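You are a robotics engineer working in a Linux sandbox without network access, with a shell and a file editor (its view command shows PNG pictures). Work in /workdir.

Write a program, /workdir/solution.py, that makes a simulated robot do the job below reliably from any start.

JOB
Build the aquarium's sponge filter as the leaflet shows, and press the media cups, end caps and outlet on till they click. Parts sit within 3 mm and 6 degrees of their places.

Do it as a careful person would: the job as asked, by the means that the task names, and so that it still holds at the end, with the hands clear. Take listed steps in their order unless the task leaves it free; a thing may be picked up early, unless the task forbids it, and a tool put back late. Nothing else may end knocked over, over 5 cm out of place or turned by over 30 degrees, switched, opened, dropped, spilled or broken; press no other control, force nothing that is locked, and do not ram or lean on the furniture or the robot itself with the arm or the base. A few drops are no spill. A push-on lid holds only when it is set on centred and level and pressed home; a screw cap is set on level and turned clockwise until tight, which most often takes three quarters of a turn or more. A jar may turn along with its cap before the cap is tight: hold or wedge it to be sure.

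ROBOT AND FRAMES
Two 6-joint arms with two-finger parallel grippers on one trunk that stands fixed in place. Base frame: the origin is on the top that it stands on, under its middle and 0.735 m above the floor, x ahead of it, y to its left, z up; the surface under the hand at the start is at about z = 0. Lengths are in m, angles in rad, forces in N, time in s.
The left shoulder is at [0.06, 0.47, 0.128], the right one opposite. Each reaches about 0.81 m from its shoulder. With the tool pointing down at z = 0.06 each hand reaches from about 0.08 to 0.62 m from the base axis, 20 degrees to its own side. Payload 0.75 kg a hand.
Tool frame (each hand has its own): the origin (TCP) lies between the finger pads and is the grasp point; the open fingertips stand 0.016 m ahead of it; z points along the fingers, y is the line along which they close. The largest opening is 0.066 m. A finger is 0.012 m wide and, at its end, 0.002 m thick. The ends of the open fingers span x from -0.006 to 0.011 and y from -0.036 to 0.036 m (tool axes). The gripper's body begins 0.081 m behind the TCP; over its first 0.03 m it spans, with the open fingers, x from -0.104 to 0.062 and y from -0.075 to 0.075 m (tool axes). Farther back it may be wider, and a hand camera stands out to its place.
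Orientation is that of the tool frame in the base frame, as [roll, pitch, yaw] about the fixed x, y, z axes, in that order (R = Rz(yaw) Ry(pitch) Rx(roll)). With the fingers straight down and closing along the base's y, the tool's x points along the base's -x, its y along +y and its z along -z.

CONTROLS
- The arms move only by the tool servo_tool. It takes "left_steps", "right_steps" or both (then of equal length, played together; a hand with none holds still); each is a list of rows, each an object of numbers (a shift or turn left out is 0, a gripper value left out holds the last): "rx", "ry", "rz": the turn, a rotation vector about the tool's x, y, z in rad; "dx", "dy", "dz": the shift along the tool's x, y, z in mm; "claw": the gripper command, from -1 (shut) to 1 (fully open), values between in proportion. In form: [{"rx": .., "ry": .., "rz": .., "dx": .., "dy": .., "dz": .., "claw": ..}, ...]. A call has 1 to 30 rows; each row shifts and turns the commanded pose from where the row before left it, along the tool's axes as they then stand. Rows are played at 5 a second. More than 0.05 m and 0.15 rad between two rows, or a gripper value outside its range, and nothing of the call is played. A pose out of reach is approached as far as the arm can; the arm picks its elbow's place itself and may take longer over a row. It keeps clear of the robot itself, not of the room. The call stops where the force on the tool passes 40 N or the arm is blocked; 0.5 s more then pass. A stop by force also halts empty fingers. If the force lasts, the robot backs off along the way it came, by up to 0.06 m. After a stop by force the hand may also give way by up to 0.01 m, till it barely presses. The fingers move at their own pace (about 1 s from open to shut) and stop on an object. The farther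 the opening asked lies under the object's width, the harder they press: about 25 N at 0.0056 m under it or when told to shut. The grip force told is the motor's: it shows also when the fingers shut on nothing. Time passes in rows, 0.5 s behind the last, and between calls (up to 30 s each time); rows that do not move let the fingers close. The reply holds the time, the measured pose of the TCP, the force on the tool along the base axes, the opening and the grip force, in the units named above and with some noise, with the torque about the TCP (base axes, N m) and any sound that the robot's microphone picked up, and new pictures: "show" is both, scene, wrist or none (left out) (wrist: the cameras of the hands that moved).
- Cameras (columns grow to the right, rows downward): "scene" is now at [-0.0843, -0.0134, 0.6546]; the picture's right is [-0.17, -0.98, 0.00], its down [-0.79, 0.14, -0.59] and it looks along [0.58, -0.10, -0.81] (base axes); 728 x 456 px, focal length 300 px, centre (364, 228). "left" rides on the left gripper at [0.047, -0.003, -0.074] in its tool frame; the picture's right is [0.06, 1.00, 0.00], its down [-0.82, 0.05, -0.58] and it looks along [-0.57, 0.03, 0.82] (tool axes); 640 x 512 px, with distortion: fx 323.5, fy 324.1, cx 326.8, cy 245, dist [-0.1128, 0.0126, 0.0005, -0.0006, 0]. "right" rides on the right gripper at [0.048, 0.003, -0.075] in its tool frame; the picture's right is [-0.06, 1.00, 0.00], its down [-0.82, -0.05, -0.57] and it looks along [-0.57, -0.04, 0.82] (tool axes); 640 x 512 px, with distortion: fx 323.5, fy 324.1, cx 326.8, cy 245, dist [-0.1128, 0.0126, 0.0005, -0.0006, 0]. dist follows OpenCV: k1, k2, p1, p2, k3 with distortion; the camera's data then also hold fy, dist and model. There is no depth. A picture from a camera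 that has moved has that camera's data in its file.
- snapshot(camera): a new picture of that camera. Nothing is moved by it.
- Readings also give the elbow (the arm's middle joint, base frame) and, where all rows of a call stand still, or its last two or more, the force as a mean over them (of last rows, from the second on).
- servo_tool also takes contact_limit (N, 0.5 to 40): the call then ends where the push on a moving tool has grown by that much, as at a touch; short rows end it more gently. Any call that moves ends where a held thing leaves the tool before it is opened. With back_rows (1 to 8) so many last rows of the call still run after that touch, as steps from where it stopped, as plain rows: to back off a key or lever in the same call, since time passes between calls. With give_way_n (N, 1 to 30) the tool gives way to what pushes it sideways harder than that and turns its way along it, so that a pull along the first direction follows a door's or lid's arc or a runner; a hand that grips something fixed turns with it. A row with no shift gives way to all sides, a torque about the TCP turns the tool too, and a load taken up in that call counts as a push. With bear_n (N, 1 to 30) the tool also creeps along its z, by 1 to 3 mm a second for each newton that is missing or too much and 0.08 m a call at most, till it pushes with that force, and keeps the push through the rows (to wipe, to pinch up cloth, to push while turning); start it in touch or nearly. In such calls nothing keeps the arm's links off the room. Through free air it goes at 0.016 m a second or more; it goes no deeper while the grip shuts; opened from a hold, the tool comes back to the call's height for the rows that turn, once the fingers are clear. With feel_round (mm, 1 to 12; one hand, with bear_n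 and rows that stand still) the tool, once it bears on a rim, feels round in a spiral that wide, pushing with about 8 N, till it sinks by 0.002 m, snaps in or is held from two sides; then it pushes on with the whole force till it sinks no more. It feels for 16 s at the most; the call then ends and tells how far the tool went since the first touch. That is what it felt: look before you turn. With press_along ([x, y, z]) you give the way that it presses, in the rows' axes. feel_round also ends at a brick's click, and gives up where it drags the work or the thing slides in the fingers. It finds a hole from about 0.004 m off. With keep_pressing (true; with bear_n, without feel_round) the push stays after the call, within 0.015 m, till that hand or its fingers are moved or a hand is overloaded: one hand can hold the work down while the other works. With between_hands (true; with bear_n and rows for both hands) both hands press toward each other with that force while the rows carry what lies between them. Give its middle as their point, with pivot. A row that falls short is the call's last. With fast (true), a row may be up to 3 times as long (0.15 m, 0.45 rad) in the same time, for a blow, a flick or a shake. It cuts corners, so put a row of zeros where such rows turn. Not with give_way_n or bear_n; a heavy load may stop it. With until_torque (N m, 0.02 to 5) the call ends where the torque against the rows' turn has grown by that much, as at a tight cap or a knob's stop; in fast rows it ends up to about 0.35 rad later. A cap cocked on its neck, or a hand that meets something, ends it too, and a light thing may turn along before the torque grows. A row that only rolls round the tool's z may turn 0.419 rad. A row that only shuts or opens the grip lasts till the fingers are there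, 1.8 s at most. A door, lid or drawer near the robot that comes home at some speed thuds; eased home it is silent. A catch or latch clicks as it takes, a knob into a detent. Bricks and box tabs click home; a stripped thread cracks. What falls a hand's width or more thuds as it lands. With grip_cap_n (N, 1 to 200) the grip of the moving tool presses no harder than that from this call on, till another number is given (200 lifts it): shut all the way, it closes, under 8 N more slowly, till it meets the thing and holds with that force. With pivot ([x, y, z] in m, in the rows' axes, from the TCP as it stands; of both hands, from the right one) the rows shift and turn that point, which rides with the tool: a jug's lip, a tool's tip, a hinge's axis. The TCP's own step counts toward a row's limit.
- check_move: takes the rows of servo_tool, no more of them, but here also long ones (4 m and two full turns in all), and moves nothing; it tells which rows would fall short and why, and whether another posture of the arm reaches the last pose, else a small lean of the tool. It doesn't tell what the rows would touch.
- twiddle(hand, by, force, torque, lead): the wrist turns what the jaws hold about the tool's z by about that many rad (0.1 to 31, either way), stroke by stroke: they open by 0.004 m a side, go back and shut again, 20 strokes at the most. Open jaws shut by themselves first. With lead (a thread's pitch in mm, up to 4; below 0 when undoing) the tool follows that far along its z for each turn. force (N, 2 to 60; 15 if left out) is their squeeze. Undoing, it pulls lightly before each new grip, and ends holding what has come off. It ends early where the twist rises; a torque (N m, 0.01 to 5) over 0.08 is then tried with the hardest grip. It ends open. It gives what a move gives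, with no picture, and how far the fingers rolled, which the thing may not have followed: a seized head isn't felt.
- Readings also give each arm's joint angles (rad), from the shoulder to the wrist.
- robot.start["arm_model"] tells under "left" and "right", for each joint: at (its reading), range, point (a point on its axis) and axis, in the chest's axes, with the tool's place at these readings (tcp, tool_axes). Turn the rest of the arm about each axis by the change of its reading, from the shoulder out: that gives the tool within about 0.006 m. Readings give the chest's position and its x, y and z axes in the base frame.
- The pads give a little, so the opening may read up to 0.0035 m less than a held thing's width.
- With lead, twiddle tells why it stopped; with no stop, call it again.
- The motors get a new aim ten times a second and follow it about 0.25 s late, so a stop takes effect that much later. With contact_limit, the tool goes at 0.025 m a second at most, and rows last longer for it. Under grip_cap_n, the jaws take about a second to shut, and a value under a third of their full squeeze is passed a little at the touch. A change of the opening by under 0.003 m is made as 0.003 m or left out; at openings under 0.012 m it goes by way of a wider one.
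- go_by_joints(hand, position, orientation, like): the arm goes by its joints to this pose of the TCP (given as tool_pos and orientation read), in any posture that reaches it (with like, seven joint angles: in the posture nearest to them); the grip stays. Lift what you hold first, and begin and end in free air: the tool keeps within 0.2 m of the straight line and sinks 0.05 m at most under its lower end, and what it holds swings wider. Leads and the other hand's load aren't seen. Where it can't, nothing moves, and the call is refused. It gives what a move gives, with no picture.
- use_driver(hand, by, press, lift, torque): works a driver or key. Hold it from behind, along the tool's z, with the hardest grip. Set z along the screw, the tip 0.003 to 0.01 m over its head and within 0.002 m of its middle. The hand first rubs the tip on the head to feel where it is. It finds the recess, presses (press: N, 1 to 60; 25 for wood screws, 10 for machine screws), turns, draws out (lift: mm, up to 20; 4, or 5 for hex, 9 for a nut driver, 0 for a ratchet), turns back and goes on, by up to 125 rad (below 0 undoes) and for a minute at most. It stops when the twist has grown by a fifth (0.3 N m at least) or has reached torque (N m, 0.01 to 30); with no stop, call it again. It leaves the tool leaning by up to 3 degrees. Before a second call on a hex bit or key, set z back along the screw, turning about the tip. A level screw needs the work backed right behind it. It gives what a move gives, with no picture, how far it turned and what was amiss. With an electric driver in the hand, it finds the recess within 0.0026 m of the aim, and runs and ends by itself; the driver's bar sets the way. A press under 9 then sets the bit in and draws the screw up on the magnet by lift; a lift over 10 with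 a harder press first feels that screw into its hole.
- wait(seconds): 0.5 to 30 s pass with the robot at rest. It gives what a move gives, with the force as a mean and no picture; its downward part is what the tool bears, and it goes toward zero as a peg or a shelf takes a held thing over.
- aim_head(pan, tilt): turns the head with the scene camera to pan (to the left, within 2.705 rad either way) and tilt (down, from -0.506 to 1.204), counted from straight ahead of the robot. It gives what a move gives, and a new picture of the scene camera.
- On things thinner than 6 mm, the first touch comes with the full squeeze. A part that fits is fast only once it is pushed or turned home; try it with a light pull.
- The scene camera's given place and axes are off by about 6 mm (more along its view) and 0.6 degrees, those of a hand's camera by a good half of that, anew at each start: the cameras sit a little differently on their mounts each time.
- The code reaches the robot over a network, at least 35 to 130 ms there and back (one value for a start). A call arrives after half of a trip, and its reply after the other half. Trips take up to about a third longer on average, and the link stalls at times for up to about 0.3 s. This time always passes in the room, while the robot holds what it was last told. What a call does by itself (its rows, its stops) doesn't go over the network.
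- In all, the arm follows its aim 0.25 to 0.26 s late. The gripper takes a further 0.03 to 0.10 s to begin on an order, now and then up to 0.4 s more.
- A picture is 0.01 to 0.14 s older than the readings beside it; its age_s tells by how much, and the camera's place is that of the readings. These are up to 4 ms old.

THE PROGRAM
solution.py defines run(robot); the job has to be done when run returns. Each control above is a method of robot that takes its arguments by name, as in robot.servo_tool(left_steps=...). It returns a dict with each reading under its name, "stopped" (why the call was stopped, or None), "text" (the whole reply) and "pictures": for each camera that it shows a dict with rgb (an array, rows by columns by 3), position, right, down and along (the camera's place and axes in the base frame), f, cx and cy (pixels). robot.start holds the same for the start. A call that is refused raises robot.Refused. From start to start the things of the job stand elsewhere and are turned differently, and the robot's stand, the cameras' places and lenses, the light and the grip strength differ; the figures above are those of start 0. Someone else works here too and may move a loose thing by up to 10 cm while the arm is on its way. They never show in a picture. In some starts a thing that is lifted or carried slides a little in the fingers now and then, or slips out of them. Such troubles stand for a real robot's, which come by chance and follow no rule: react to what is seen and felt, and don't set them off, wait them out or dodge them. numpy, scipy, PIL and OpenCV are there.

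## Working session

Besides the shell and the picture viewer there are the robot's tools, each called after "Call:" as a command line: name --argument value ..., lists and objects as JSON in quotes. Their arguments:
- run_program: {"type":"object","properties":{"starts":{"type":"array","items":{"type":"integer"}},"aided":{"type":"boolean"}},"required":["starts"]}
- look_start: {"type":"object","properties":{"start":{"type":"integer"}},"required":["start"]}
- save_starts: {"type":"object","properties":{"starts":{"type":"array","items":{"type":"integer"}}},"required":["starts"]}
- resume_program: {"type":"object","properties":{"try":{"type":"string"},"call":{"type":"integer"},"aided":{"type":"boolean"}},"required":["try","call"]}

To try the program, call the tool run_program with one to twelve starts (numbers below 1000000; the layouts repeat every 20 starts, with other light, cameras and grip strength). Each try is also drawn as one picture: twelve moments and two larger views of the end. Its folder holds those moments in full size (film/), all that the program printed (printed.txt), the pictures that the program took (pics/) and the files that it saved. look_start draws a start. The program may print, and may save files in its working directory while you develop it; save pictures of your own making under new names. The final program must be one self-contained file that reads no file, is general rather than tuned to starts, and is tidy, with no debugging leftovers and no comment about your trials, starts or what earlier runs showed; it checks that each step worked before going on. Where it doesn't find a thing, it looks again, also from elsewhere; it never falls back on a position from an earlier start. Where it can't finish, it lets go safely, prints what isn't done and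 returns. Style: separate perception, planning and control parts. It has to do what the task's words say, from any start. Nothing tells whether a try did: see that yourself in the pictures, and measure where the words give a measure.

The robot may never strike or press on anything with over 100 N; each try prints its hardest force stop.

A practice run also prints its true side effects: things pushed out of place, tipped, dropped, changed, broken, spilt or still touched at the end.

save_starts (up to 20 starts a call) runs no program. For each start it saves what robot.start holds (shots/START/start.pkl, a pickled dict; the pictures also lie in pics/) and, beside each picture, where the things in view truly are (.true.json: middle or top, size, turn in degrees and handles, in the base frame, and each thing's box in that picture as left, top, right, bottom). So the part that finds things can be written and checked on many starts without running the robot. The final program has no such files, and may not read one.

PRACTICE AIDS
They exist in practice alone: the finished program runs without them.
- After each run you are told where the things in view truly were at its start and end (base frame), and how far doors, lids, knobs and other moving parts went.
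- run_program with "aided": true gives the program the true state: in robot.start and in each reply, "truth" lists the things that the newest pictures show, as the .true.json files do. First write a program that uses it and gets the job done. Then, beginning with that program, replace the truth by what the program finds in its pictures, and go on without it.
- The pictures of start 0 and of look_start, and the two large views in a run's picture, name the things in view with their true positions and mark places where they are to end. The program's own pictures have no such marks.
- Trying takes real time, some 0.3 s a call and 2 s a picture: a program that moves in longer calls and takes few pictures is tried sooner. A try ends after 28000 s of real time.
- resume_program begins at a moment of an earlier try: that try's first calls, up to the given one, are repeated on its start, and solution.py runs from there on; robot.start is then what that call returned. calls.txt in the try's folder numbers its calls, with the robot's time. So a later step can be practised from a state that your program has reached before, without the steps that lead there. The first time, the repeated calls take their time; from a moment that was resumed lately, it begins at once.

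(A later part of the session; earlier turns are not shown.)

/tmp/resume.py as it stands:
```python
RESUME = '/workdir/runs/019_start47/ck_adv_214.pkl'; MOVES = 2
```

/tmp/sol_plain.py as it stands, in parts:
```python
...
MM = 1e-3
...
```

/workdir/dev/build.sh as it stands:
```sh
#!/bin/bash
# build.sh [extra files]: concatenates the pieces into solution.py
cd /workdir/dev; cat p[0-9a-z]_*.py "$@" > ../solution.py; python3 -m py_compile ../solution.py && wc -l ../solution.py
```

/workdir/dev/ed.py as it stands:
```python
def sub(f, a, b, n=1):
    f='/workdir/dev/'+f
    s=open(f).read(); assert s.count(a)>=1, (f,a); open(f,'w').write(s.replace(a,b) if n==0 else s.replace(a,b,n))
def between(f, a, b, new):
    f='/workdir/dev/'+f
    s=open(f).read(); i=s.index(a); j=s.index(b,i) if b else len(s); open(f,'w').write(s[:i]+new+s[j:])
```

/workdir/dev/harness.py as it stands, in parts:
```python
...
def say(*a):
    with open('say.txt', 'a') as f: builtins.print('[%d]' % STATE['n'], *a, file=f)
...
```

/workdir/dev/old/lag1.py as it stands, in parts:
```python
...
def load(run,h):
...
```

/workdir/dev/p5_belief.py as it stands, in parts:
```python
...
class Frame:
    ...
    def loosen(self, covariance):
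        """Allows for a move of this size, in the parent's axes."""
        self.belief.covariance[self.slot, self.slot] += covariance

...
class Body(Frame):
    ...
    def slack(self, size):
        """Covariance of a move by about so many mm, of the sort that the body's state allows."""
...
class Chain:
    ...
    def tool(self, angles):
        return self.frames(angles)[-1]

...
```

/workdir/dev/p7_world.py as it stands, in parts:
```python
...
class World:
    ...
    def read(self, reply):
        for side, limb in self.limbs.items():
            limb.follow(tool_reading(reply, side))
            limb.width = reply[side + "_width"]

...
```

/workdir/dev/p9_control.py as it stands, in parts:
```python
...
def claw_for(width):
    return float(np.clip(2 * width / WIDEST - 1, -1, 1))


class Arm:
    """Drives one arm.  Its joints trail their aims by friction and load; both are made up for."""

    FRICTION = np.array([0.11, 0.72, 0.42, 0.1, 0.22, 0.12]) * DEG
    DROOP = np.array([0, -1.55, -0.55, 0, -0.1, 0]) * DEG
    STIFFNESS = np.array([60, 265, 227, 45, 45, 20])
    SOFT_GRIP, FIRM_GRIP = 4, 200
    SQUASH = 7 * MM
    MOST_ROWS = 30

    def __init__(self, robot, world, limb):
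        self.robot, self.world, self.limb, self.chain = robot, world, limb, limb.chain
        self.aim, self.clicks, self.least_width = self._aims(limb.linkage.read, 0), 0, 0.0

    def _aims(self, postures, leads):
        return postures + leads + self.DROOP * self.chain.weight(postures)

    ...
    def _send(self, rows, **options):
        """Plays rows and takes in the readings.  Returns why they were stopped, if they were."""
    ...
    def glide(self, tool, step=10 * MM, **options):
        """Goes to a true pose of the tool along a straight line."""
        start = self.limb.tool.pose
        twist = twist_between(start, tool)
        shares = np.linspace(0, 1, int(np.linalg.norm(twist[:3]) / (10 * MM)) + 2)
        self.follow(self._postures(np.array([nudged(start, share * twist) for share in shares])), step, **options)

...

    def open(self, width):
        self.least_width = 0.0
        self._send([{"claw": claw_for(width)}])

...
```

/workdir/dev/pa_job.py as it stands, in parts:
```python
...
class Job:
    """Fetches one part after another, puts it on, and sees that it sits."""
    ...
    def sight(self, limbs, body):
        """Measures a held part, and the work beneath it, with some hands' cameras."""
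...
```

```bash
cd /workdir/runs; for s in 52 64; do echo == $s; awk '/TAKE spon/{f=1} f' 021_start$s/say.txt | cut -c1-200 | head -48; done
```

```text
== 52
[204] TAKE spon left cost 0.3 slants 20 19 w 51  [445. 313.  40.] t0 sponge [436, 313, 39] t0; sponge [385, -327, 39] t0
[206]   see left foot:0.83/34/4.8
[208]   see left 
[214]    << servo_tool stopped in row 6 (left hand): the held thing left the tool; the commanded pose is now the measured one []
[214]    grip 51 -> 0.0424 1.9
[216]   see left !spon:0.16/337/4.8
[216] TROUBLE the sponge is not seen in the hand
[216] RECOVER sponge [440, 314, 39] t0; sponge [385, -327, 39] t0
[219]   see left !spon:0.05/348/0.6
[220]      glide  [ 1.7 -1.4 13.5 -0.8  0.4  0. ] F [2.4, -0.2, 4.5] w 0.0441 0.0
[221]      glide  [ 0.4 -0.9  0.3 -0.4  0.3  0. ] F [-4.4, 1.6, 3.4] w 0.0442 0.1
[222]      lean 0 [ 0.  -0.6  0.6 -0.3  0.2  0. ] F [0.6, 0.6, -3.3] w 0.0441 0.0
[224] ROUND open 5 t 586.8 cpu 162
[226]   see scene spon:1.00/45/5.7
[228]   see left foot:0.98/40/4.3 spon:0.97/293/4.2 bloc:0.95/201/6.0
[228] TAKE spon left cost 0.3 slants 19 19 w 51  [441. 320.  39.] t0 sponge [441, 314, 39] t0; sponge [385, -327, 39] t0
[230]   see left spon:0.98/307/4.1
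[232]   see left 
[236]    << servo_tool stopped in row 3 (left hand): the held thing left the tool; the commanded pose is now the measured one []
[236]    grip 51 -> 0.0438 2.9
[238]   see left spon:0.78/347/0.6
[238]   in hand [-1.2 -0.2 -0.9  0.4 -0.6  0.7]
[241]   see left tube:0.77/110/3.4 spon:0.75/340/0.5 cup:0.96/59/1.2 cup:0.93/23/1.5 stra:0.90/75/1.4 stra:0.85/54/1.9
[242]   see right spon:0.75/165/3.2 tube:0.96/199/3.2 stra:0.95/144/2.4 stra:0.75/110/2.3 cup:0.97/42/0.8
[243]      glide  [ 0.  -0.6 85.5 -0.4 -0.   0. ] F [3.8, -5.6, 5.0] w 0.0438 2.1
[244]      glide  [-0.6  0.2 81.  -0.3 -0.1  0. ] F [3.2, -6.5, 4.1] w 0.0438 1.8
[245]   see left spon:0.72/345/1.1 tube:0.79/98/2.2 cup:1.00/61/1.0 cup:1.00/17/0.8 stra:0.93/58/0.8 stra:0.90/65/1.5
[246]   see right spon:0.76/164/3.3 tube:0.97/193/1.8 stra:0.94/144/1.3 stra:0.74/110/2.2 cup:0.95/37/1.6
[246]    sight 2 [-1.1 -0.2 81.4 -0.3 -0.3  0. ] sd [0.3 0.3 0.3 0.1 0.1 0.4] sponge [334, 101, 192] t1; sponge [385, -327, 39] t0; foot [336, 38, 26] t0
[247]      glide  [ 0.7  0.1 77.6 -0.1  0.1  0. ] F [3.8, -5.2, 4.3] w 0.0438 2.5
[248]      glide  [ 0.9 -1.  68.1 -0.4  0.6  0. ] F [2.4, -4.2, 4.6] w 0.0438 2.3
[249]      lean 4 [-0.2  0.8 66.7  0.1  0.3  0. ] F [0.1, -1.4, 3.9] w 0.0438 1.7
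[250]   see left tube:0.75/96/1.7 cup:0.88/15/0.3 cup:0.99/59/1.0 stra:0.95/40/0.6 stra:0.94/56/1.3 spon:0.71/346/1.5
[251]   see right spon:0.74/163/2.7 tube:0.97/193/1.6 stra:0.98/114/0.7 stra:0.72/110/1.7 cup:1.00/37/1.3
[251]    sight 2 [ 0.1 -0.4 70.8 -1.1  1.2  0. ] sd [0.3 0.3 0.3 0.1 0.2 0.5] sponge [335, 102, 182] t1; sponge [385, -327, 39] t0; foot [336, 38, 26] t0
[252]      glide  [ 0.1  0.3 84.6 -0.2  0.5  0. ] F [-5.3, 8.2, -4.7] w 0.0438 1.7
[253]   see left tube:0.81/98/1.4 spon:0.72/347/0.9 cup:1.00/55/0.7 cup:0.95/19/0.5 stra:0.91/50/0.5 stra:0.91/67/1.6
[254]   see right spon:0.74/164/2.5 tube:0.97/194/1.7 stra:0.92/142/1.2 stra:0.70/110/1.6 cup:0.97/37/1.1
[254]    sight 2 [-0.  -0.3 85.3 -0.5  0.8  0. ] sd [0.3 0.3 0.3 0.1 0.2 0.4] sponge [335, 102, 196] t0; sponge [385, -327, 39] t0; foot [336, 38, 26] t0
[255]   see left tube:0.81/98/0.9 spon:0.74/346/0.7 cup:0.99/56/0.8 cup:1.00/18/0.2 stra:0.92/50/0.8 stra:0.87/67/1.4
[256]   see right spon:0.75/164/2.8 tube:0.96/194/1.3 stra:0.94/140/1.0 stra:0.70/110/1.2 cup:0.97/38/0.8
[256]    sight 2 [ 0.1 -0.5 85.5 -0.5  0.8  0. ] sd [0.3 0.3 0.3 0.1 0.2 0.4] sponge [335, 102, 196] t0; sponge [385, -327, 39] t0; foot [336, 38, 26] t0
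[257]      glide  [ 0.3 -0.8 76.8  0.   0.3  0. ] F [-0.3, 0.9, 2.5] w 0.0438 1.5
[258]      glide  [ 1.2 -0.7 66.  -0.3  0.4  0. ] F [3.4, -4.5, 5.7] w 0.0438 1.7
[259]   see left tube:0.78/91/1.4 cup:0.82/19/0.3 cup:1.00/56/0.9 stra:0.91/34/0.8 stra:0.92/56/0.8 spon:0.72/343/1.8
[260]   see right spon:0.73/158/2.1 tube:0.96/194/1.3 stra:0.96/111/0.6 stra:0.68/110/1.1 cup:0.97/37/0.5
[260]    sight 2 [ 0.3 -0.8 71.   0.3 -0.2  0. ] sd [0.3 0.3 0.3 0.1 0.2 0.4] sponge [336, 102, 182] t1; sponge [385, -327, 39] t0; foot [336, 38, 26] t0
[261]      glide  [ 0.3  0.3 83.3 -0.   0.1  0. ] F [2.8, -1.2, -6.6] w 0.0439 2.5
== 64
[207] TAKE spon left cost 0.2 slants 20 20 w 51  [446. 263.  39.] t0 sponge [445, 255, 39] t0; sponge [447, -363, 39] t0
[210]   see left 
[213]   see left 
[218]    grip 51 -> 0.0451 2.2
[220]   see left spon:0.80/347/1.6
[220]   in hand [-0.2 -0.2  0.1 -0.7  0.  -2.4]
[223]   see left tube:0.84/109/1.8 spon:0.79/343/0.9 cup:0.97/58/1.2 cup:0.95/21/0.4 stra:0.92/69/1.1 stra:0.83/44/1.4
[224]   see right spon:0.75/170/2.8 tube:0.92/183/2.8 stra:0.94/129/2.5 stra:0.70/82/1.3 cup:0.99/28/0.5
[224]    sight 2 [ 0.5 -0.5 94.4  0.1  0.1  0. ] sd [0.4 0.3 0.3 0.1 0.2 0.4] sponge [337, 46, 206] t0; sponge [447, -363, 39] t0; foot [337, -17, 26] t0
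[225]      glide  [ 0.6 -2.  84.9  0.   0.3  0. ] F [4.2, -5.9, 3.7] w 0.0451 1.9
[226]      glide  [-0.1 -0.6 83.   0.2  0.   0. ] F [6.2, -8.1, 3.3] w 0.0451 2.2
[227]   see left spon:0.71/345/0.7 tube:0.86/105/1.2 cup:0.97/59/1.1 cup:1.00/16/0.5 stra:0.90/57/0.7 stra:0.97/47/2.3
[228]   see right spon:0.77/170/3.0 tube:0.92/186/2.4 stra:0.93/128/1.8 stra:0.68/83/1.0 cup:0.97/26/0.7
[228]    sight 2 [ 0.2 -0.6 82.8  0.3 -0.   0. ] sd [0.3 0.3 0.3 0.1 0.2 0.4] sponge [337, 46, 194] t1; sponge [447, -363, 39] t0; foot [337, -17, 26] t0
[229]      glide  [ 0.4  0.4 75.5  0.1 -0.3  0. ] F [6.9, -11.9, 3.5] w 0.0451 1.5
[230]    << servo_tool stopped in row 9 (left hand): the held thing left the tool; the commanded pose is now the measured one []
[230] TROUBLE the left arm stopped in row 9 (left hand): the held thing left the tool; the commanded pose is now the measured one
[230] RECOVER sponge [337, 47, 180] t2; sponge [447, -363, 39] t0
[232] ROUND open 5 t 555.4 cpu 136
[235]   see scene !stra:0.33/37/1.0
[235]    refute scene strainer True 251 misfit 0.87 share 0.15 [339.  53. 111.] strainer [336, 47, 111] t0; strainer [337, -82, 111] t0
[235]    new spon [342.  53. 110.] t0 0.76/0.82 leaning sponge [336, 46, 113] t0; sponge [447, -363, 39] t0
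[235] SEARCH {'strainer': 1}
[237]   see left 
[239]   see left 
[241]   see left 
[243]   see left 
[245]   see left 
[248]   see right 
[250]   see right 
[252]   see right 
[254]   see right spon:0.99/243/4.4
[254] SEARCH {'strainer': 1}
[257]   see left !foot:0.62/147/6.7
[257]    refute left foot False 6986 misfit 0.58 share 0.30 [341. -11.  25.] foot [337, -17, 26] t0
[257]    new stra [ 270. -227.   53.] t0 0.31/0.59 leaning strainer [336, 47, 111] t0; strainer [337, -82, 111] t0
[261]   see right !stra:0.00/163/0.4
[261]    refute right strainer True 1299 misfit 0.98 share -0.74 [ 270. -227.   53.] strainer [336, 47, 111] t0; strainer [337, -82, 111] t0
[261] SEARCH {'strainer': 1}
[265]   see left !foot:0.63/149/7.7
[265]    refute left foot False 7008 misfit 0.58 share 0.31 [341. -11.  25.] foot [337, -17, 26] t0
[268]   see left !cup:0.42/23/2.3
[268]    refute left media cup False 415 misfit 0.68 share -0.00 [340.  53.  56.] cup [337, -81, 56] t0; cup [336, 47, 56] t0
[268]    new stra [339.  52. 111.] t1 0.47/0.75 ON SEAT strainer [336, 47, 111] t0; strainer [337, -82, 111] t0
[271]   see left 
[271] TROUBLE there is no way to take a strainer
[271] ROUND open 6 t 715.5 cpu 202
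[274]   see scene 
```

```bash
cd /workdir/runs; for s in 41; do echo == $s; awk '/TAKE spon/{f=1} f' 019_start$s/say.txt | cut -c1-200 | head -24; done; grep -n "def grip" -A14 ../dev/bak/p9_control.py
```

```text
== 41
[200] TAKE spon left cost 0.2 slants 30 29 w 51  [429. 327.  39.] t0 sponge [422, 326, 39] t0; sponge [341, -263, 39] t0
[202]   see left 
[205]   see left 
[209]    grip 51 -> 0.0439 1.8
[211]   see left spon:0.95/350/1.0
[211]   in hand [ 0.7 -0.3 -1.2 -0.4 -0.4  1.3]
[215]   see left spon:0.88/349/1.5 cup:0.82/39/1.8 tube:0.92/78/3.8 stra:0.70/23/0.8
[216]   see right spon:0.77/215/2.0 tube:0.87/179/2.3 stra:0.94/129/1.2 cup:1.00/47/0.3 stra:0.94/69/0.9
[216]    sight 2 [-2.9 -2.6 93.5  0.  -0.5  0. ] sd [0.5 0.4 0.4 0.2 0.2 0.3] sponge [335, 40, 205] t1; sponge [341, -263, 39] t0; foot [334, -21, 26] t0
[217]      glide  [-0.1  0.7 79.6  0.1 -0.2  0. ] F [8.8, -11.8, 2.8] w 0.043
[218]   see left spon:0.88/349/3.5 tube:0.87/94/3.2 cup:0.90/29/1.9
[219]   see right spon:0.79/200/1.9 tube:0.85/174/1.3 stra:0.92/105/0.7 cup:1.00/44/0.4 stra:0.93/69/0.4
[219]    sight 2 [-0.3 -0.5 79.5 -0.1  0.   0. ] sd [0.4 0.3 0.3 0.2 0.2 0.2] sponge [338, 42, 191] t0; sponge [341, -263, 39] t0; foot [334, -21, 26] t0
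[220]      glide  [ 2.5 -0.9 68.5 -0.6  0.4  0. ] F [0.6, -1.4, 4.5] w 0.043
[221]      lean 4 [-1.5  1.7 65.3  0.2 -0.3  0. ] F [0.2, -0.2, 6.3] w 0.043
[222]      glide  [-0.  -0.3  1.   0.1 -0.1  0. ] F [0.5, -1.8, 4.7] w 0.0506
[223]      lean 0 [ 0.2  0.   0.8  0.1 -0.1  0. ] F [-0.8, -1.3, -0.3] w 0.0506
[226]   see left 
[227]   see right 
[227] CHECK spon click False home True [-0.4 -0.2  1.1 -0.7 -0.2  0. ] sponge [337, 42, 113] t0; sponge [341, -263, 39] t0; foot [334, -21, 26] t0
[227] ROUND open 4 t 551.0 cpu 131
[231]   see scene !outl:0.00/10/0.0
[233]   see right spon:0.98/311/4.6 foot:0.86/119/4.8
[233] TAKE spon right cost 0.2 slants 30 29 w 51  [ 352. -264.   39.] t0 sponge [337, 42, 113] t0; sponge [341, -263, 39] t0
114:    def grip(self, width, soft):
115-        """Shuts the jaws on something this wide.  Tells whether it is there."""
116-        for _ in range(3 if soft else 1):
117-            self._send([{"claw": -1.0}], grip_cap_n=self.SOFT_GRIP if soft else self.FIRM_GRIP)
118-        self.least_width = width - (20 if soft else 5) * MM
119-        return self.holds() and self.limb.width < width + 3 * MM
```

```bash
cd /workdir/runs; cat > /tmp/sp.py <<'E'
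import pickle,sys,re,glob
for d in sys.argv[1:]:
    L=pickle.load(open(d+'/log.pkl','rb')); txt=open(d+'/say.txt').read()
    for m in list(re.finditer(r'\[(\d+)\] TAKE spon (\w+)',txt))[:2]:
        n,h=int(m.group(1)),m.group(2); out=[]
        for i in range(n,min(n+32,len(L))):
            name,k,o=L[i]
            if name=='servo_tool' and h+'_steps' in k:
                c=[r['claw'] for r in k[h+'_steps'] if 'claw' in r]
                out.append('%s%.1f/%.1f%s'%('[%.0f]'%((c[0]+1)*33) if c else '',o[h+'_width']*1000,o[h+'_grip_force'],'!' if o['stopped'] else ''))
        print(d[-7:],h[0],' '.join(out[2:]))
E
python3 /tmp/sp.py 019_start4[0-7] 021_start5[2-7] | cut -c1-230
```

```text
start40 l 65.9/0.0 [0]48.1/5.6 [0]44.1/15.1 [0]41.8/1.6 42.0/3.9 42.0/3.4 42.0/3.5 42.0/4.1 42.0/4.1 42.0/3.5 41.6/3.2 41.8/3.9 50.9/6.2 50.9/6.2 [64]65.0/0.1 65.0/0.1 [66]65.0/0.1 65.0/0.1
start40 r 65.5/0.0 [0]46.5/6.2 [0]44.3/1.8 [0]39.3/12.7 39.9/4.5 39.7/4.5 39.7/5.0 39.7/4.2 39.7/4.1 39.7/4.3 39.9/4.6 50.5/5.4 50.5/5.8 [64]64.4/0.1 64.4/0.0 [66]64.4/0.0 64.4/0.1
start41 l 63.5/0.0 63.5/0.1 [0]47.1/7.4 [0]43.9/2.9 [0]43.9/1.8 43.0/2.8 43.0/3.2 43.0/2.3 43.0/3.0 43.0/2.8 43.0/2.9 50.6/3.2 50.6/3.1 [64]64.4/0.0 64.4/0.0 [66]64.4/0.1 64.4/0.1
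start41 r 66.0/0.0 [0]47.8/7.1 [0]44.6/2.3 [0]43.7/2.3 43.7/3.0 43.7/2.7 43.7/3.0 43.7/2.6 43.7/2.4 43.7/2.3 51.3/4.8 51.3/4.3 [64]64.4/0.1 64.4/0.1 [66]64.4/0.0 64.4/0.0 64.4/0.0
start42 l 65.5/0.0 65.5/0.0 [0]45.4/2.6 [0]41.7/3.7 [0]41.7/3.5 41.7/3.4 41.7/3.5 41.7/3.3 41.7/3.6 41.7/3.7 41.7/3.7 41.5/2.9 50.4/5.8 50.4/5.4 [64]64.4/0.1 64.4/0.1 [66]64.4/0.1 64.4/0.0
start42 r 66.0/0.0 [0]47.1/0.6 [0]41.6/6.2 [0]41.6/4.3 41.6/3.5 41.6/3.7 41.5/3.9 41.6/4.2 41.6/3.6 50.7/6.3 50.8/5.9 50.8/6.2 [64]64.7/0.1 64.7/0.0 [66]64.7/0.1 64.7/0.1 [41]39.8/0.0
start43 l 65.7/0.0 65.7/0.2 [0]46.8/2.4 [0]45.2/1.5 [0]45.2/1.5 45.2/1.9 45.2/1.7 45.2/1.7 45.2/2.2 45.2/2.0 48.4/10.2 51.1/5.2 51.1/5.4 [64]64.1/0.0 64.1/0.0 [66]64.1/0.1
start43 r 65.7/0.1 65.7/0.1 [0]48.0/6.0 [0]45.2/2.0 [0]45.2/2.2 45.2/1.5 44.1/2.3 44.1/2.5 44.0/2.3 44.0/1.9 44.0/1.8 44.0/2.3 44.0/2.5 42.8/2.9 42.8/3.1 42.8/2.8
start44 l 65.5/0.1 65.5/0.1 65.5/0.1 [0]46.0/1.2 [0]43.5/3.3 [0]43.5/2.9 43.5/2.9 43.5/2.4 43.5/2.6 43.5/2.4 49.3/8.3 51.2/6.2 51.2/5.6 [64]64.3/0.1 64.3/0.1 [66]64.3/0.1
start44 r 65.9/0.0 [0]44.1/2.9 [0]40.5/1.7 [0]41.2/3.9 40.9/3.5 40.9/3.4 40.9/3.2 40.9/3.7 44.9/17.3 50.4/5.7 50.4/5.8 [64]64.5/0.2 64.5/0.0 [66]64.5/0.1 64.5/0.0 [41]39.5/0.1 39.5/0.1
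start45 l 65.6/0.0 [0]47.0/4.1 [0]43.2/2.8 [0]43.2/3.3 43.2/2.6 40.0/4.1 40.0/4.4 40.0/3.7 40.0/4.0 40.0/4.6 40.0/4.0 40.0/4.1 40.0/4.7 50.2/5.7 50.6/5.3 50.6/5.7 [64]64.6/0.0 64.6/0.1 [66]64.6/0.0 64.6/0.1
start45 r 65.6/0.1 [0]47.4/5.1 [0]42.2/13.9 [0]40.0/4.2 40.0/4.8 40.0/4.5 40.0/4.5 40.0/4.5 40.0/4.8 40.0/4.0 40.0/4.1 50.6/5.8 50.6/5.1 [64]64.3/0.0 64.3/0.0 [66]64.3/0.1 64.3/0.0
start46 l 65.6/0.0 65.6/0.1 [0]46.0/11.4 [0]40.4/11.9 [0]40.4/4.4 40.4/4.5 40.4/4.2 40.4/4.6 40.4/4.1 50.2/4.7 50.6/5.7 50.6/6.2 [64]64.6/0.1 64.6/0.0 [66]64.6/0.1
start46 r 65.6/0.1 [0]45.6/5.6 [0]40.8/3.8 [0]40.8/4.3 40.8/4.1 40.8/3.9 40.8/3.8 40.8/3.7 40.8/4.1 40.8/3.5 40.8/4.1 50.4/4.0 50.4/4.3 [64]64.4/0.1 64.4/0.1 [66]64.4/0.0 64.4/0.0 64.4/0.0
start47 l 66.0/0.1 [0]47.2/7.5 [0]44.5/2.4 [0]40.3/6.6 38.4/5.9 38.4/5.9 38.4/6.2 38.2/5.8 38.2/6.2 38.2/5.1 38.2/4.9 22.0/0.0! [64]64.5/0.0 64.5/0.1 [66]64.5/0.0 64.5/0.0 64.5/0.1 64.5/0.1
start47 r 66.0/0.1 66.0/0.1 [0]46.9/5.6 [0]41.7/1.2 [0]41.9/3.8 41.7/3.4 41.7/3.7 41.7/3.6 41.7/3.5 41.7/3.0 41.7/3.5 41.7/3.9 41.7/3.5 41.5/3.2 50.4/5.6 50.4/5.7 [64]64.4/0.1 64.4/0.0 [66]64.4/0.0
start52 l 66.0/0.0 66.0/0.3 66.0/0.0 [53]54.0/0.1 [44]48.0/7.5 42.4/1.9! 44.1/0.1 44.1/0.0 44.1/0.1 44.1/0.0 44.2/0.1 44.1/0.0 [64]64.0/0.1 64.0/0.1 [66]64.0/0.1 64.0/0.1 [64]64.0/0.1 64.0/0.1 64.0/0.1 [53]54.1/0.0 [44]46.5/6.5 43
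start52 l 64.0/0.1 [53]54.1/0.0 [44]46.5/6.5 43.8/2.9! 43.8/1.8 43.8/2.6 43.8/2.1 43.8/1.8 43.8/2.5 43.8/2.3 43.8/1.7 43.8/1.7 43.8/1.5 43.8/1.7
start53 l 66.0/0.3 66.0/0.1 [53]54.1/0.1 [44]46.3/11.1 45.5/2.2 45.5/1.4 45.5/1.7 45.5/2.3 45.5/1.3 45.5/1.3 45.0/1.8 50.4/5.4 50.4/5.8 50.4/5.1
start53 r 66.0/0.2 [53]54.1/0.0 [44]46.3/2.3 44.5/0.5! 45.0/2.7 45.0/2.0 45.0/2.1 45.0/2.2 45.0/2.7 45.0/2.1 44.7/1.1 45.0/2.2 44.7/1.9 44.7/1.3
start54 l 65.9/0.0 65.9/0.1 [53]54.0/0.1 [44]47.7/4.7 44.4/0.1! 44.8/0.0 44.8/0.2 44.8/0.0 44.8/0.0 44.8/0.1 44.8/0.1 [64]64.8/0.0 64.8/0.1 [66]64.8/0.0 64.8/0.0 [64]64.8/0.1 64.8/0.1 64.8/0.1 64.8/0.1 [53]54.8/0.0 [44]45.9/7.2 44
start54 l 64.8/0.1 64.8/0.1 [53]54.8/0.0 [44]45.9/7.2 44.0/0.0! 44.8/2.1 44.8/2.5 44.8/2.4 44.8/2.4 44.8/1.5 44.8/2.3 44.8/2.1 44.8/2.4 44.8/1.4
start55 l 65.5/0.0 [53]52.6/0.1 [44]45.7/10.3 43.4/3.1! 43.2/2.7 43.2/3.0 43.2/2.5 43.2/2.9 43.2/3.0 43.2/2.6 43.2/2.8 43.0/2.7 43.2/2.8 43.2/3.6 43.2/3.3 43.2/3.3
start55 l 64.1/0.0 64.1/0.0 64.1/0.1 [53]54.2/0.2 [44]48.1/4.8 42.8/2.7! 42.8/2.6 42.8/2.2 42.8/3.2 42.8/2.8 42.8/2.4 42.8/3.2 42.8/2.7 42.8/2.6 42.8/2.9 42.8/2.9
start56 l 65.7/0.1 [53]52.6/0.0 [44]46.1/6.6 45.2/2.4 45.2/1.7 45.2/2.2 45.2/1.9 45.2/1.7 45.2/1.8 45.2/2.3 45.2/1.3 45.2/1.5 45.2/1.0 45.2/1.6
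start56 l 64.4/0.1 [53]54.3/0.0 [44]46.7/1.9 44.2/0.0! 45.0/2.2 45.0/1.9 45.0/2.0 45.0/2.3 45.0/2.3 44.9/1.8 44.9/2.0 45.0/2.6 45.0/1.8 45.0/2.3 45.0/2.5 44.9/1.8
start57 l 65.6/0.1 [53]52.8/0.1 [44]46.0/2.6 43.3/1.5! 44.9/0.0 44.9/0.1 44.9/0.1 44.9/0.1 44.9/0.1 44.9/0.1 44.9/0.0 [64]64.9/0.0 64.9/0.0 [66]64.9/0.2 64.9/0.1 [64]64.9/0.0 64.9/0.1 64.9/0.0 [53]54.8/0.0 [44]48.4/5.3 45.8/1.8 42
start57 l 64.9/0.0 [53]54.8/0.0 [44]48.4/5.3 45.8/1.8 42.7/17.2 44.7/0.1! [64]64.7/0.0 64.7/0.0 [66]64.7/0.1 64.7/0.0 [64]64.7/0.0 64.7/0.1 64.7/0.1 [53]54.6/0.0 [44]47.7/7.1 45.1/2.0 45.1/2.4 45.1/2.3 45.1/1.8
```

```bash
cd /workdir/dev; cat ov.py crop.py res.sh lg.sh | head -60; ls ../runs/021_start52 | head -20; ls ../runs/021_start52/ck*; grep -h "thud" ../runs/021_start*/say.txt | head; python3 ov.py 021_start52 3 0.55 208 216 238 250 251 260
```

```text
#!/usr/bin/env python3
# ov.py run cols scale names...   montage of overlay pictures
import sys,cv2,glob,numpy as np
run=sorted(glob.glob('/workdir/runs/'+sys.argv[1]+'*'))[-1]; cols=int(sys.argv[2]); sc=float(sys.argv[3]); ims=[]
for n in sys.argv[4:]:
    for f in sorted(glob.glob(f'{run}/ov_{n.zfill(3) if n.isdigit() else n}*.jpg')): ims.append(cv2.resize(cv2.imread(f),None,fx=sc,fy=sc,interpolation=cv2.INTER_AREA))
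H=max(i.shape[0] for i in ims);W=max(i.shape[1] for i in ims)
ims=[cv2.copyMakeBorder(i,0,H-i.shape[0],0,W-i.shape[1],0) for i in ims]
while len(ims)%cols: ims.append(np.zeros_like(ims[0]))
cv2.imwrite('/tmp/a.png',np.vstack([np.hstack(ims[i:i+cols]) for i in range(0,len(ims),cols)]))
#!/usr/bin/env python3
# crop.py run cols size name:cx,cy,half ...   crops of overlays (coordinates in overlay px)
import sys,cv2,glob,numpy as np
run=sorted(glob.glob('/workdir/runs/'+sys.argv[1]+'*'))[-1]; cols=int(sys.argv[2]); S=int(sys.argv[3]); ims=[]
for a in sys.argv[4:]:
    n,c=a.split(':'); x,y,h=map(int,c.split(','))
    im=cv2.imread(sorted(glob.glob(f'{run}/ov_{n.zfill(3)}*.jpg'))[0]); im=cv2.copyMakeBorder(im,h,h,h,h,0)
    im=cv2.resize(im[y:y+2*h,x:x+2*h],(S,S),interpolation=cv2.INTER_CUBIC); cv2.putText(im,n,(5,22),0,0.7,(0,255,255),2); ims.append(im)
while len(ims)%cols: ims.append(np.zeros_like(ims[0]))
cv2.imwrite('/tmp/a.png',np.vstack([np.hstack(ims[i:i+cols]) for i in range(0,len(ims),cols)]))
#!/bin/bash
# res.sh run call [moves] [extra file]: build for resuming
cd /workdir/dev; f=$(ls /workdir/runs/$1*/ck_adv_$2.pkl) || exit 1; echo "RESUME = '$f'; MOVES = ${3:-30}" > /tmp/resume.py; ./build.sh harness.py /tmp/resume.py $4
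#!/bin/bash
# lg.sh run [from to]: the log, shortened
f=$(ls -d /workdir/runs/$1* | tail -1)/say.txt
awk -v a=${2:-0} -v b=${3:-99999} '/^\[[0-9]+\]/{n=substr($1,2)+0} n>=a&&n<=b' $f | grep -v '\] *found' | grep -v 'see [a-z]* $' | cut -c1-${W:-190}
calls.txt
ck_adv_12.pkl
ck_adv_130.pkl
ck_adv_166.pkl
ck_adv_198.pkl
ck_adv_224.pkl
ck_adv_301.pkl
ck_adv_34.pkl
ck_adv_376.pkl
ck_adv_64.pkl
ck_adv_99.pkl
film
film.png
log.pkl
ov_000l.jpg
ov_000r.jpg
ov_000s.jpg
ov_003s.jpg
ov_005l.jpg
ov_007l.jpg
../runs/021_start52/ck_adv_12.pkl
../runs/021_start52/ck_adv_130.pkl
../runs/021_start52/ck_adv_166.pkl
../runs/021_start52/ck_adv_198.pkl
../runs/021_start52/ck_adv_224.pkl
../runs/021_start52/ck_adv_301.pkl
../runs/021_start52/ck_adv_34.pkl
../runs/021_start52/ck_adv_376.pkl
../runs/021_start52/ck_adv_64.pkl
../runs/021_start52/ck_adv_99.pkl
[667]    << servo_tool None ['heard: thud']
```

View /tmp/a.png

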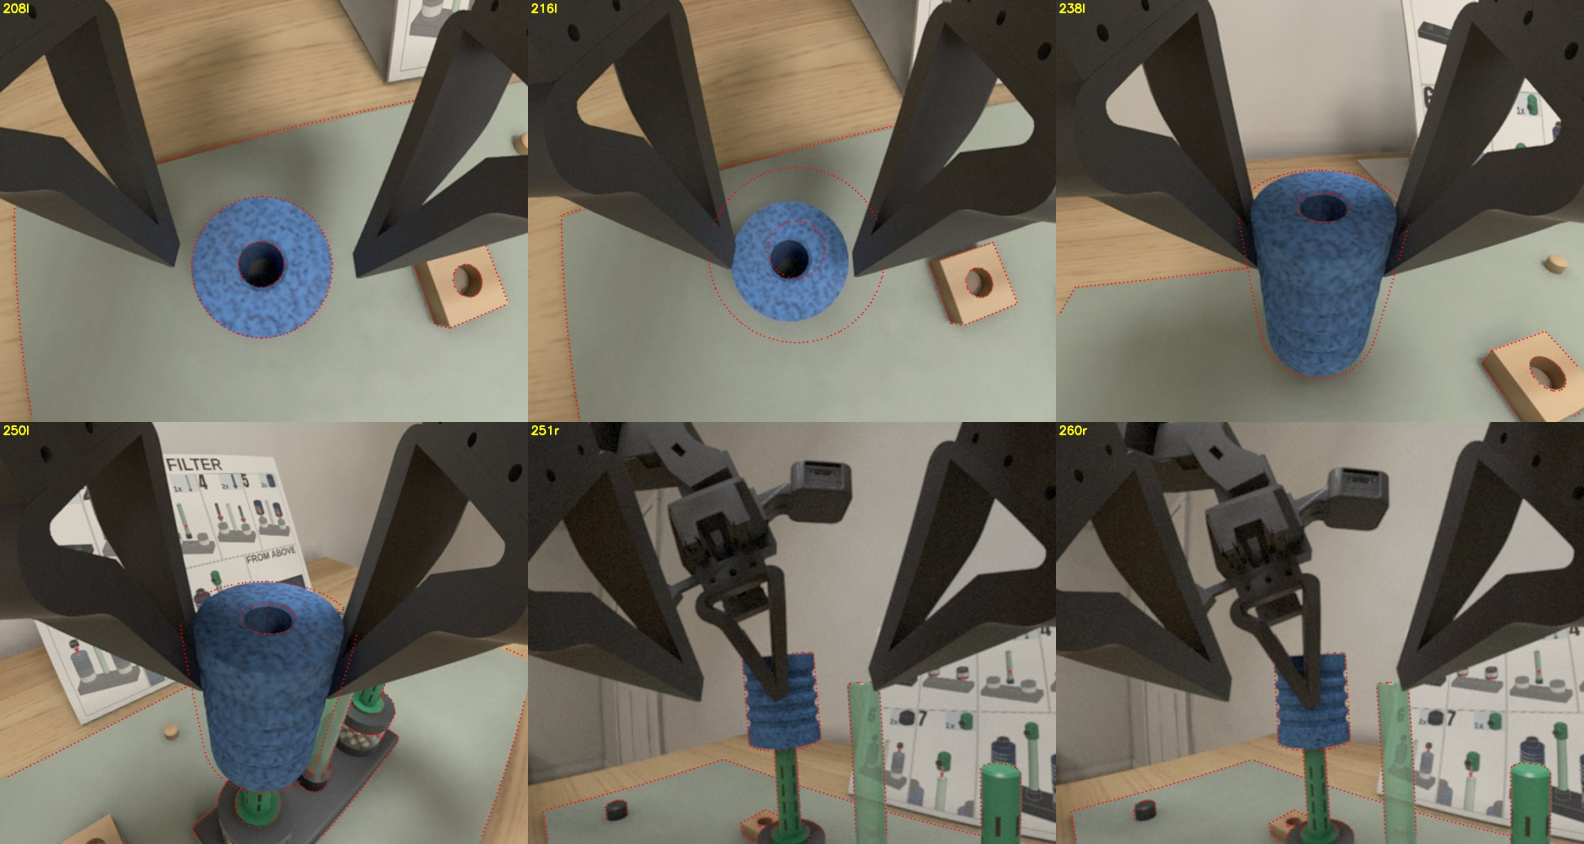

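```bash
cd /workdir/dev; cat > /tmp/x1.py <<'E'
def wf(arm):
    o=STATE['last']; h=arm.limb.side; return '%.1f/%.1f%s'%(o[h+'_width']*1000,o[h+'_grip_force'],'!' if o['stopped'] else '')
def grip(self,width,soft):
    for cap in (1,1,2,2,3,3,4):
        out=[]
        self._send([{"claw": -1.0}], grip_cap_n=cap); out.append(wf(self))
        for _ in range(5): self._send([{}]*3); out.append(wf(self))
        say('cap',cap,*out)
        if cap==4: break
        self._send([{"claw": claw_for(0.064)}]); self._send([{}]*5)
    self.least_width=width-20*MM
    return True
Arm.grip=grip
def enter(self, fitting, step, watchers):
    arm, body = self.arms[fitting.limb], fitting.body
    arm.glide(fitting.tool(step.depth + 1 * MM), 2.5 * MM, free=False); self.sight(watchers, body)
    for w in (45,48,51):
        if w*MM>arm.limb.width+2.5*MM:
            arm._send([{"claw": claw_for(w*MM)}]); out=[wf(arm)]
            for _ in range(3): arm._send([{}]*3); out.append(wf(arm))
            say('ease',w,*out); arm.least_width=0
            body.loosen(body.slack(3)); self.sight(watchers, body)
    raise SystemExit
Job.enter=enter
E
./res.sh 021_start52 198 1 /tmp/x1.py
```

```text
2213 ../solution.py
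```

Call:
resume_program --try "021_start52" --call 198 --aided true

```text
start 52: the program ran to its end; ended at 694 s after 92 calls; force stops 0; side effects: none; picture: runs/022_start52/film.png
truly, at the start (base frame, m): strainer middle [0.448, 0.221, 0.052], turned -174.0 degrees; filter sponge middle [0.436, 0.313, 0.039], turned 38.0 degrees; strainer middle [0.508, 0.024, 0.052], turned -172.0 degrees; filter sponge middle [0.385, -0.327, 0.039], turned -102.0 degrees; lift tube middle [0.469, 0.105, 0.089], turned -90.0 degrees; media cup middle [0.316, 0.232, 0.032], turned 13.0 degrees; end cap middle [0.285, 0.384, 0.018], turned -73.0 degrees; media cup middle [0.293, -0.178, 0.032], turned 76.0 degrees; end cap middle [0.498, -0.231, 0.018], turned -139.0 degrees; outlet middle [0.453, -0.007, 0.021], turned -122.0 degrees; weighted filter foot middle [0.339, 0.035, 0.026], turned -90.0 degrees; work board middle [0.362, 0.035, 0.012], turned -90.0 degrees; leaflet middle [0.642, -0.028, 0.133], turned -91.0 degrees
truly, at the end (base frame, m): strainer middle [0.336, -0.026, 0.111], turned 86.0 degrees; filter sponge middle [0.335, 0.102, 0.113], turned -156.0 degrees; strainer middle [0.335, 0.102, 0.111], turned -130.0 degrees; filter sponge middle [0.385, -0.327, 0.039], turned -102.0 degrees; lift tube middle [0.336, 0.038, 0.113], turned -113.0 degrees; media cup middle [0.335, 0.102, 0.056], turned -2.0 degrees; end cap middle [0.285, 0.384, 0.018], turned -73.0 degrees; media cup middle [0.337, -0.026, 0.056], turned 81.0 degrees; end cap middle [0.498, -0.231, 0.018], turned -139.0 degrees; outlet middle [0.253, 0.172, 0.027], turned -179.0 degrees; weighted filter foot middle [0.336, 0.038, 0.026], turned -89.0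 degrees; work board middle [0.362, 0.035, 0.012], turned -90.0 degrees
the sponge is not seen in the hand
not done: the sponge is not home on its place
not done: the sponge is not home on its place
not done: the end cap is not home on its place
not done: the end cap is not home on its place
not done: the outlet is not home on its place
```

```bash
cd /workdir/dev; W=170 ./lg.sh 022 | grep -v ' see '
```

```text
[198] ROUND open 5 t 0 cpu 1
[204] TAKE spon left cost 0.3 slants 20 19 w 51  [445. 313.  40.] t0 sponge [436, 313, 39] t0; sponge [385, -327, 39] t0
[215] cap 1 51.2/0.6 51.2/0.7 49.6/0.5 42.8/1.9 43.0/2.9 43.2/2.8
[223] cap 1 46.2/7.7 42.4/3.3 42.4/3.2 42.4/2.6 42.4/3.0 42.4/3.0
[231] cap 2 47.4/8.1 41.1/0.3 37.2/7.6 38.5/4.2 39.8/4.3 40.0/4.7
[239] cap 2 48.4/0.8 41.8/2.5 42.0/2.9 42.0/2.8 42.1/2.8 42.0/3.0
[247] cap 3 45.3/4.7 44.2/2.5 44.4/1.9 44.4/2.0 44.4/1.5 44.4/1.5
[255] cap 3 46.6/6.0 41.7/2.3 41.1/3.1 41.1/3.5 41.1/4.1 41.1/3.9
[263] cap 4 47.1/8.5 43.0/2.4 43.0/2.9 43.0/2.1 43.0/3.0 43.0/3.1
[263]    grip 51 -> 0.043 3.1
[265]   in hand [-0.1 -0.2 -4.9  0.5 -0.3 -0.2]
[270]    sight 2 [-5.3  4.2 93.3 -0.6 -0.3  0. ] sd [0.4 0.4 0.3 0.2 0.2 0.2] sponge [330, 107, 204] t1; sponge [385, -327, 39] t0; foot [336, 38, 26] t0
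[271]      glide  [-2.9  2.5 81.2  0.1 -0.2  0. ] F [-2.7, 3.5, 2.0] w 0.043 2.5
[272]      glide  [-2.1  2.4 80.1  0.2 -0.3  0. ] F [-6.0, 8.0, -3.7] w 0.043 2.5
[273]      glide  [-0.8  0.8 81.8  0.  -0.1  0. ] F [-5.7, 9.1, -4.6] w 0.043 2.3
[275]    sight 2 [-1.   1.7 81.8 -0.  -0.5  0. ] sd [0.3 0.3 0.3 0.2 0.2 0.2] sponge [334, 104, 193] t0; sponge [385, -327, 39] t0; foot [336, 38, 26] t0
[276]      glide  [-0.3 -0.3 77.1 -0.1 -0.   0. ] F [1.5, -2.7, 4.0] w 0.043 2.1
[277]      glide  [-0.5 -0.5 71.4  0.1  0.2  0. ] F [2.8, -5.4, 3.8] w 0.043 2.9
[279]    sight 2 [-0.8  0.8 71.1 -0.1  0.1  0. ] sd [0.3 0.3 0.3 0.2 0.2 0.2] sponge [335, 104, 182] t0; sponge [385, -327, 39] t0; foot [336, 38, 26] t0
[283] ease 48 48.0/0.0 48.0/0.2 48.0/0.1 48.0/0.0
[285] TROUBLE the sponge is not seen in the hand
[285] RECOVER sponge [335, 102, 113] t0; sponge [385, -327, 39] t0
[290] TROUBLE not done: the sponge is not home on its place
[290] TROUBLE not done: the sponge is not home on its place
[290] TROUBLE not done: the end cap is not home on its place
[290] TROUBLE not done: the end cap is not home on its place
[290] TROUBLE not done: the outlet is not home on its place
```

```bash
cd /workdir/dev; cat ed.py; cat > /tmp/e.py <<'E'
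import sys; sys.path.insert(0,'/workdir/dev')
from ed import *
sub('p9_control.py','''    SQUASH = 7 * MM
''','')
between('p9_control.py','    def open(self, width):','        self.least_width = width - (20','''    def open(self, width, idle_rows=0):
        self.least_width = 0.0
        self._send([{"claw": claw_for(width)}] + [{}] * idle_rows)

    def grip(self, width, soft):
        """Shuts the jaws on something this wide, a soft thing only lightly.  Tells whether it is there."""
        self._send([{"claw": -1.0}], grip_cap_n=self.SOFT_GRIP if soft else self.FIRM_GRIP)
        if soft:
            self._send([{}] * 6)
''')
E
sed -n 1,20p ed.py >/dev/null; python3 /tmp/e.py; tail -16 p9_control.py
```

```text
def sub(f, a, b, n=1):
    f='/workdir/dev/'+f
    s=open(f).read(); assert s.count(a)>=1, (f,a); open(f,'w').write(s.replace(a,b) if n==0 else s.replace(a,b,n))
def between(f, a, b, new):
    f='/workdir/dev/'+f
    s=open(f).read(); i=s.index(a); j=s.index(b,i) if b else len(s); open(f,'w').write(s[:i]+new+s[j:])

    def relax(self):
        """Stops pressing on whatever the hand or its load touches."""
        self.lean(self.limb.tool.pose, PAD, 0)

    def open(self, width, idle_rows=0):
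        self.least_width = 0.0
        self._send([{"claw": claw_for(width)}] + [{}] * idle_rows)

    def grip(self, width, soft):
        """Shuts the jaws on something this wide, a soft thing only lightly.  Tells whether it is there."""
        self._send([{"claw": -1.0}], grip_cap_n=self.SOFT_GRIP if soft else self.FIRM_GRIP)
        if soft:
            self._send([{}] * 6)
        self.least_width = width - (20 if soft else 5) * MM
        return self.holds() and self.limb.width < width + 3 * MM
```

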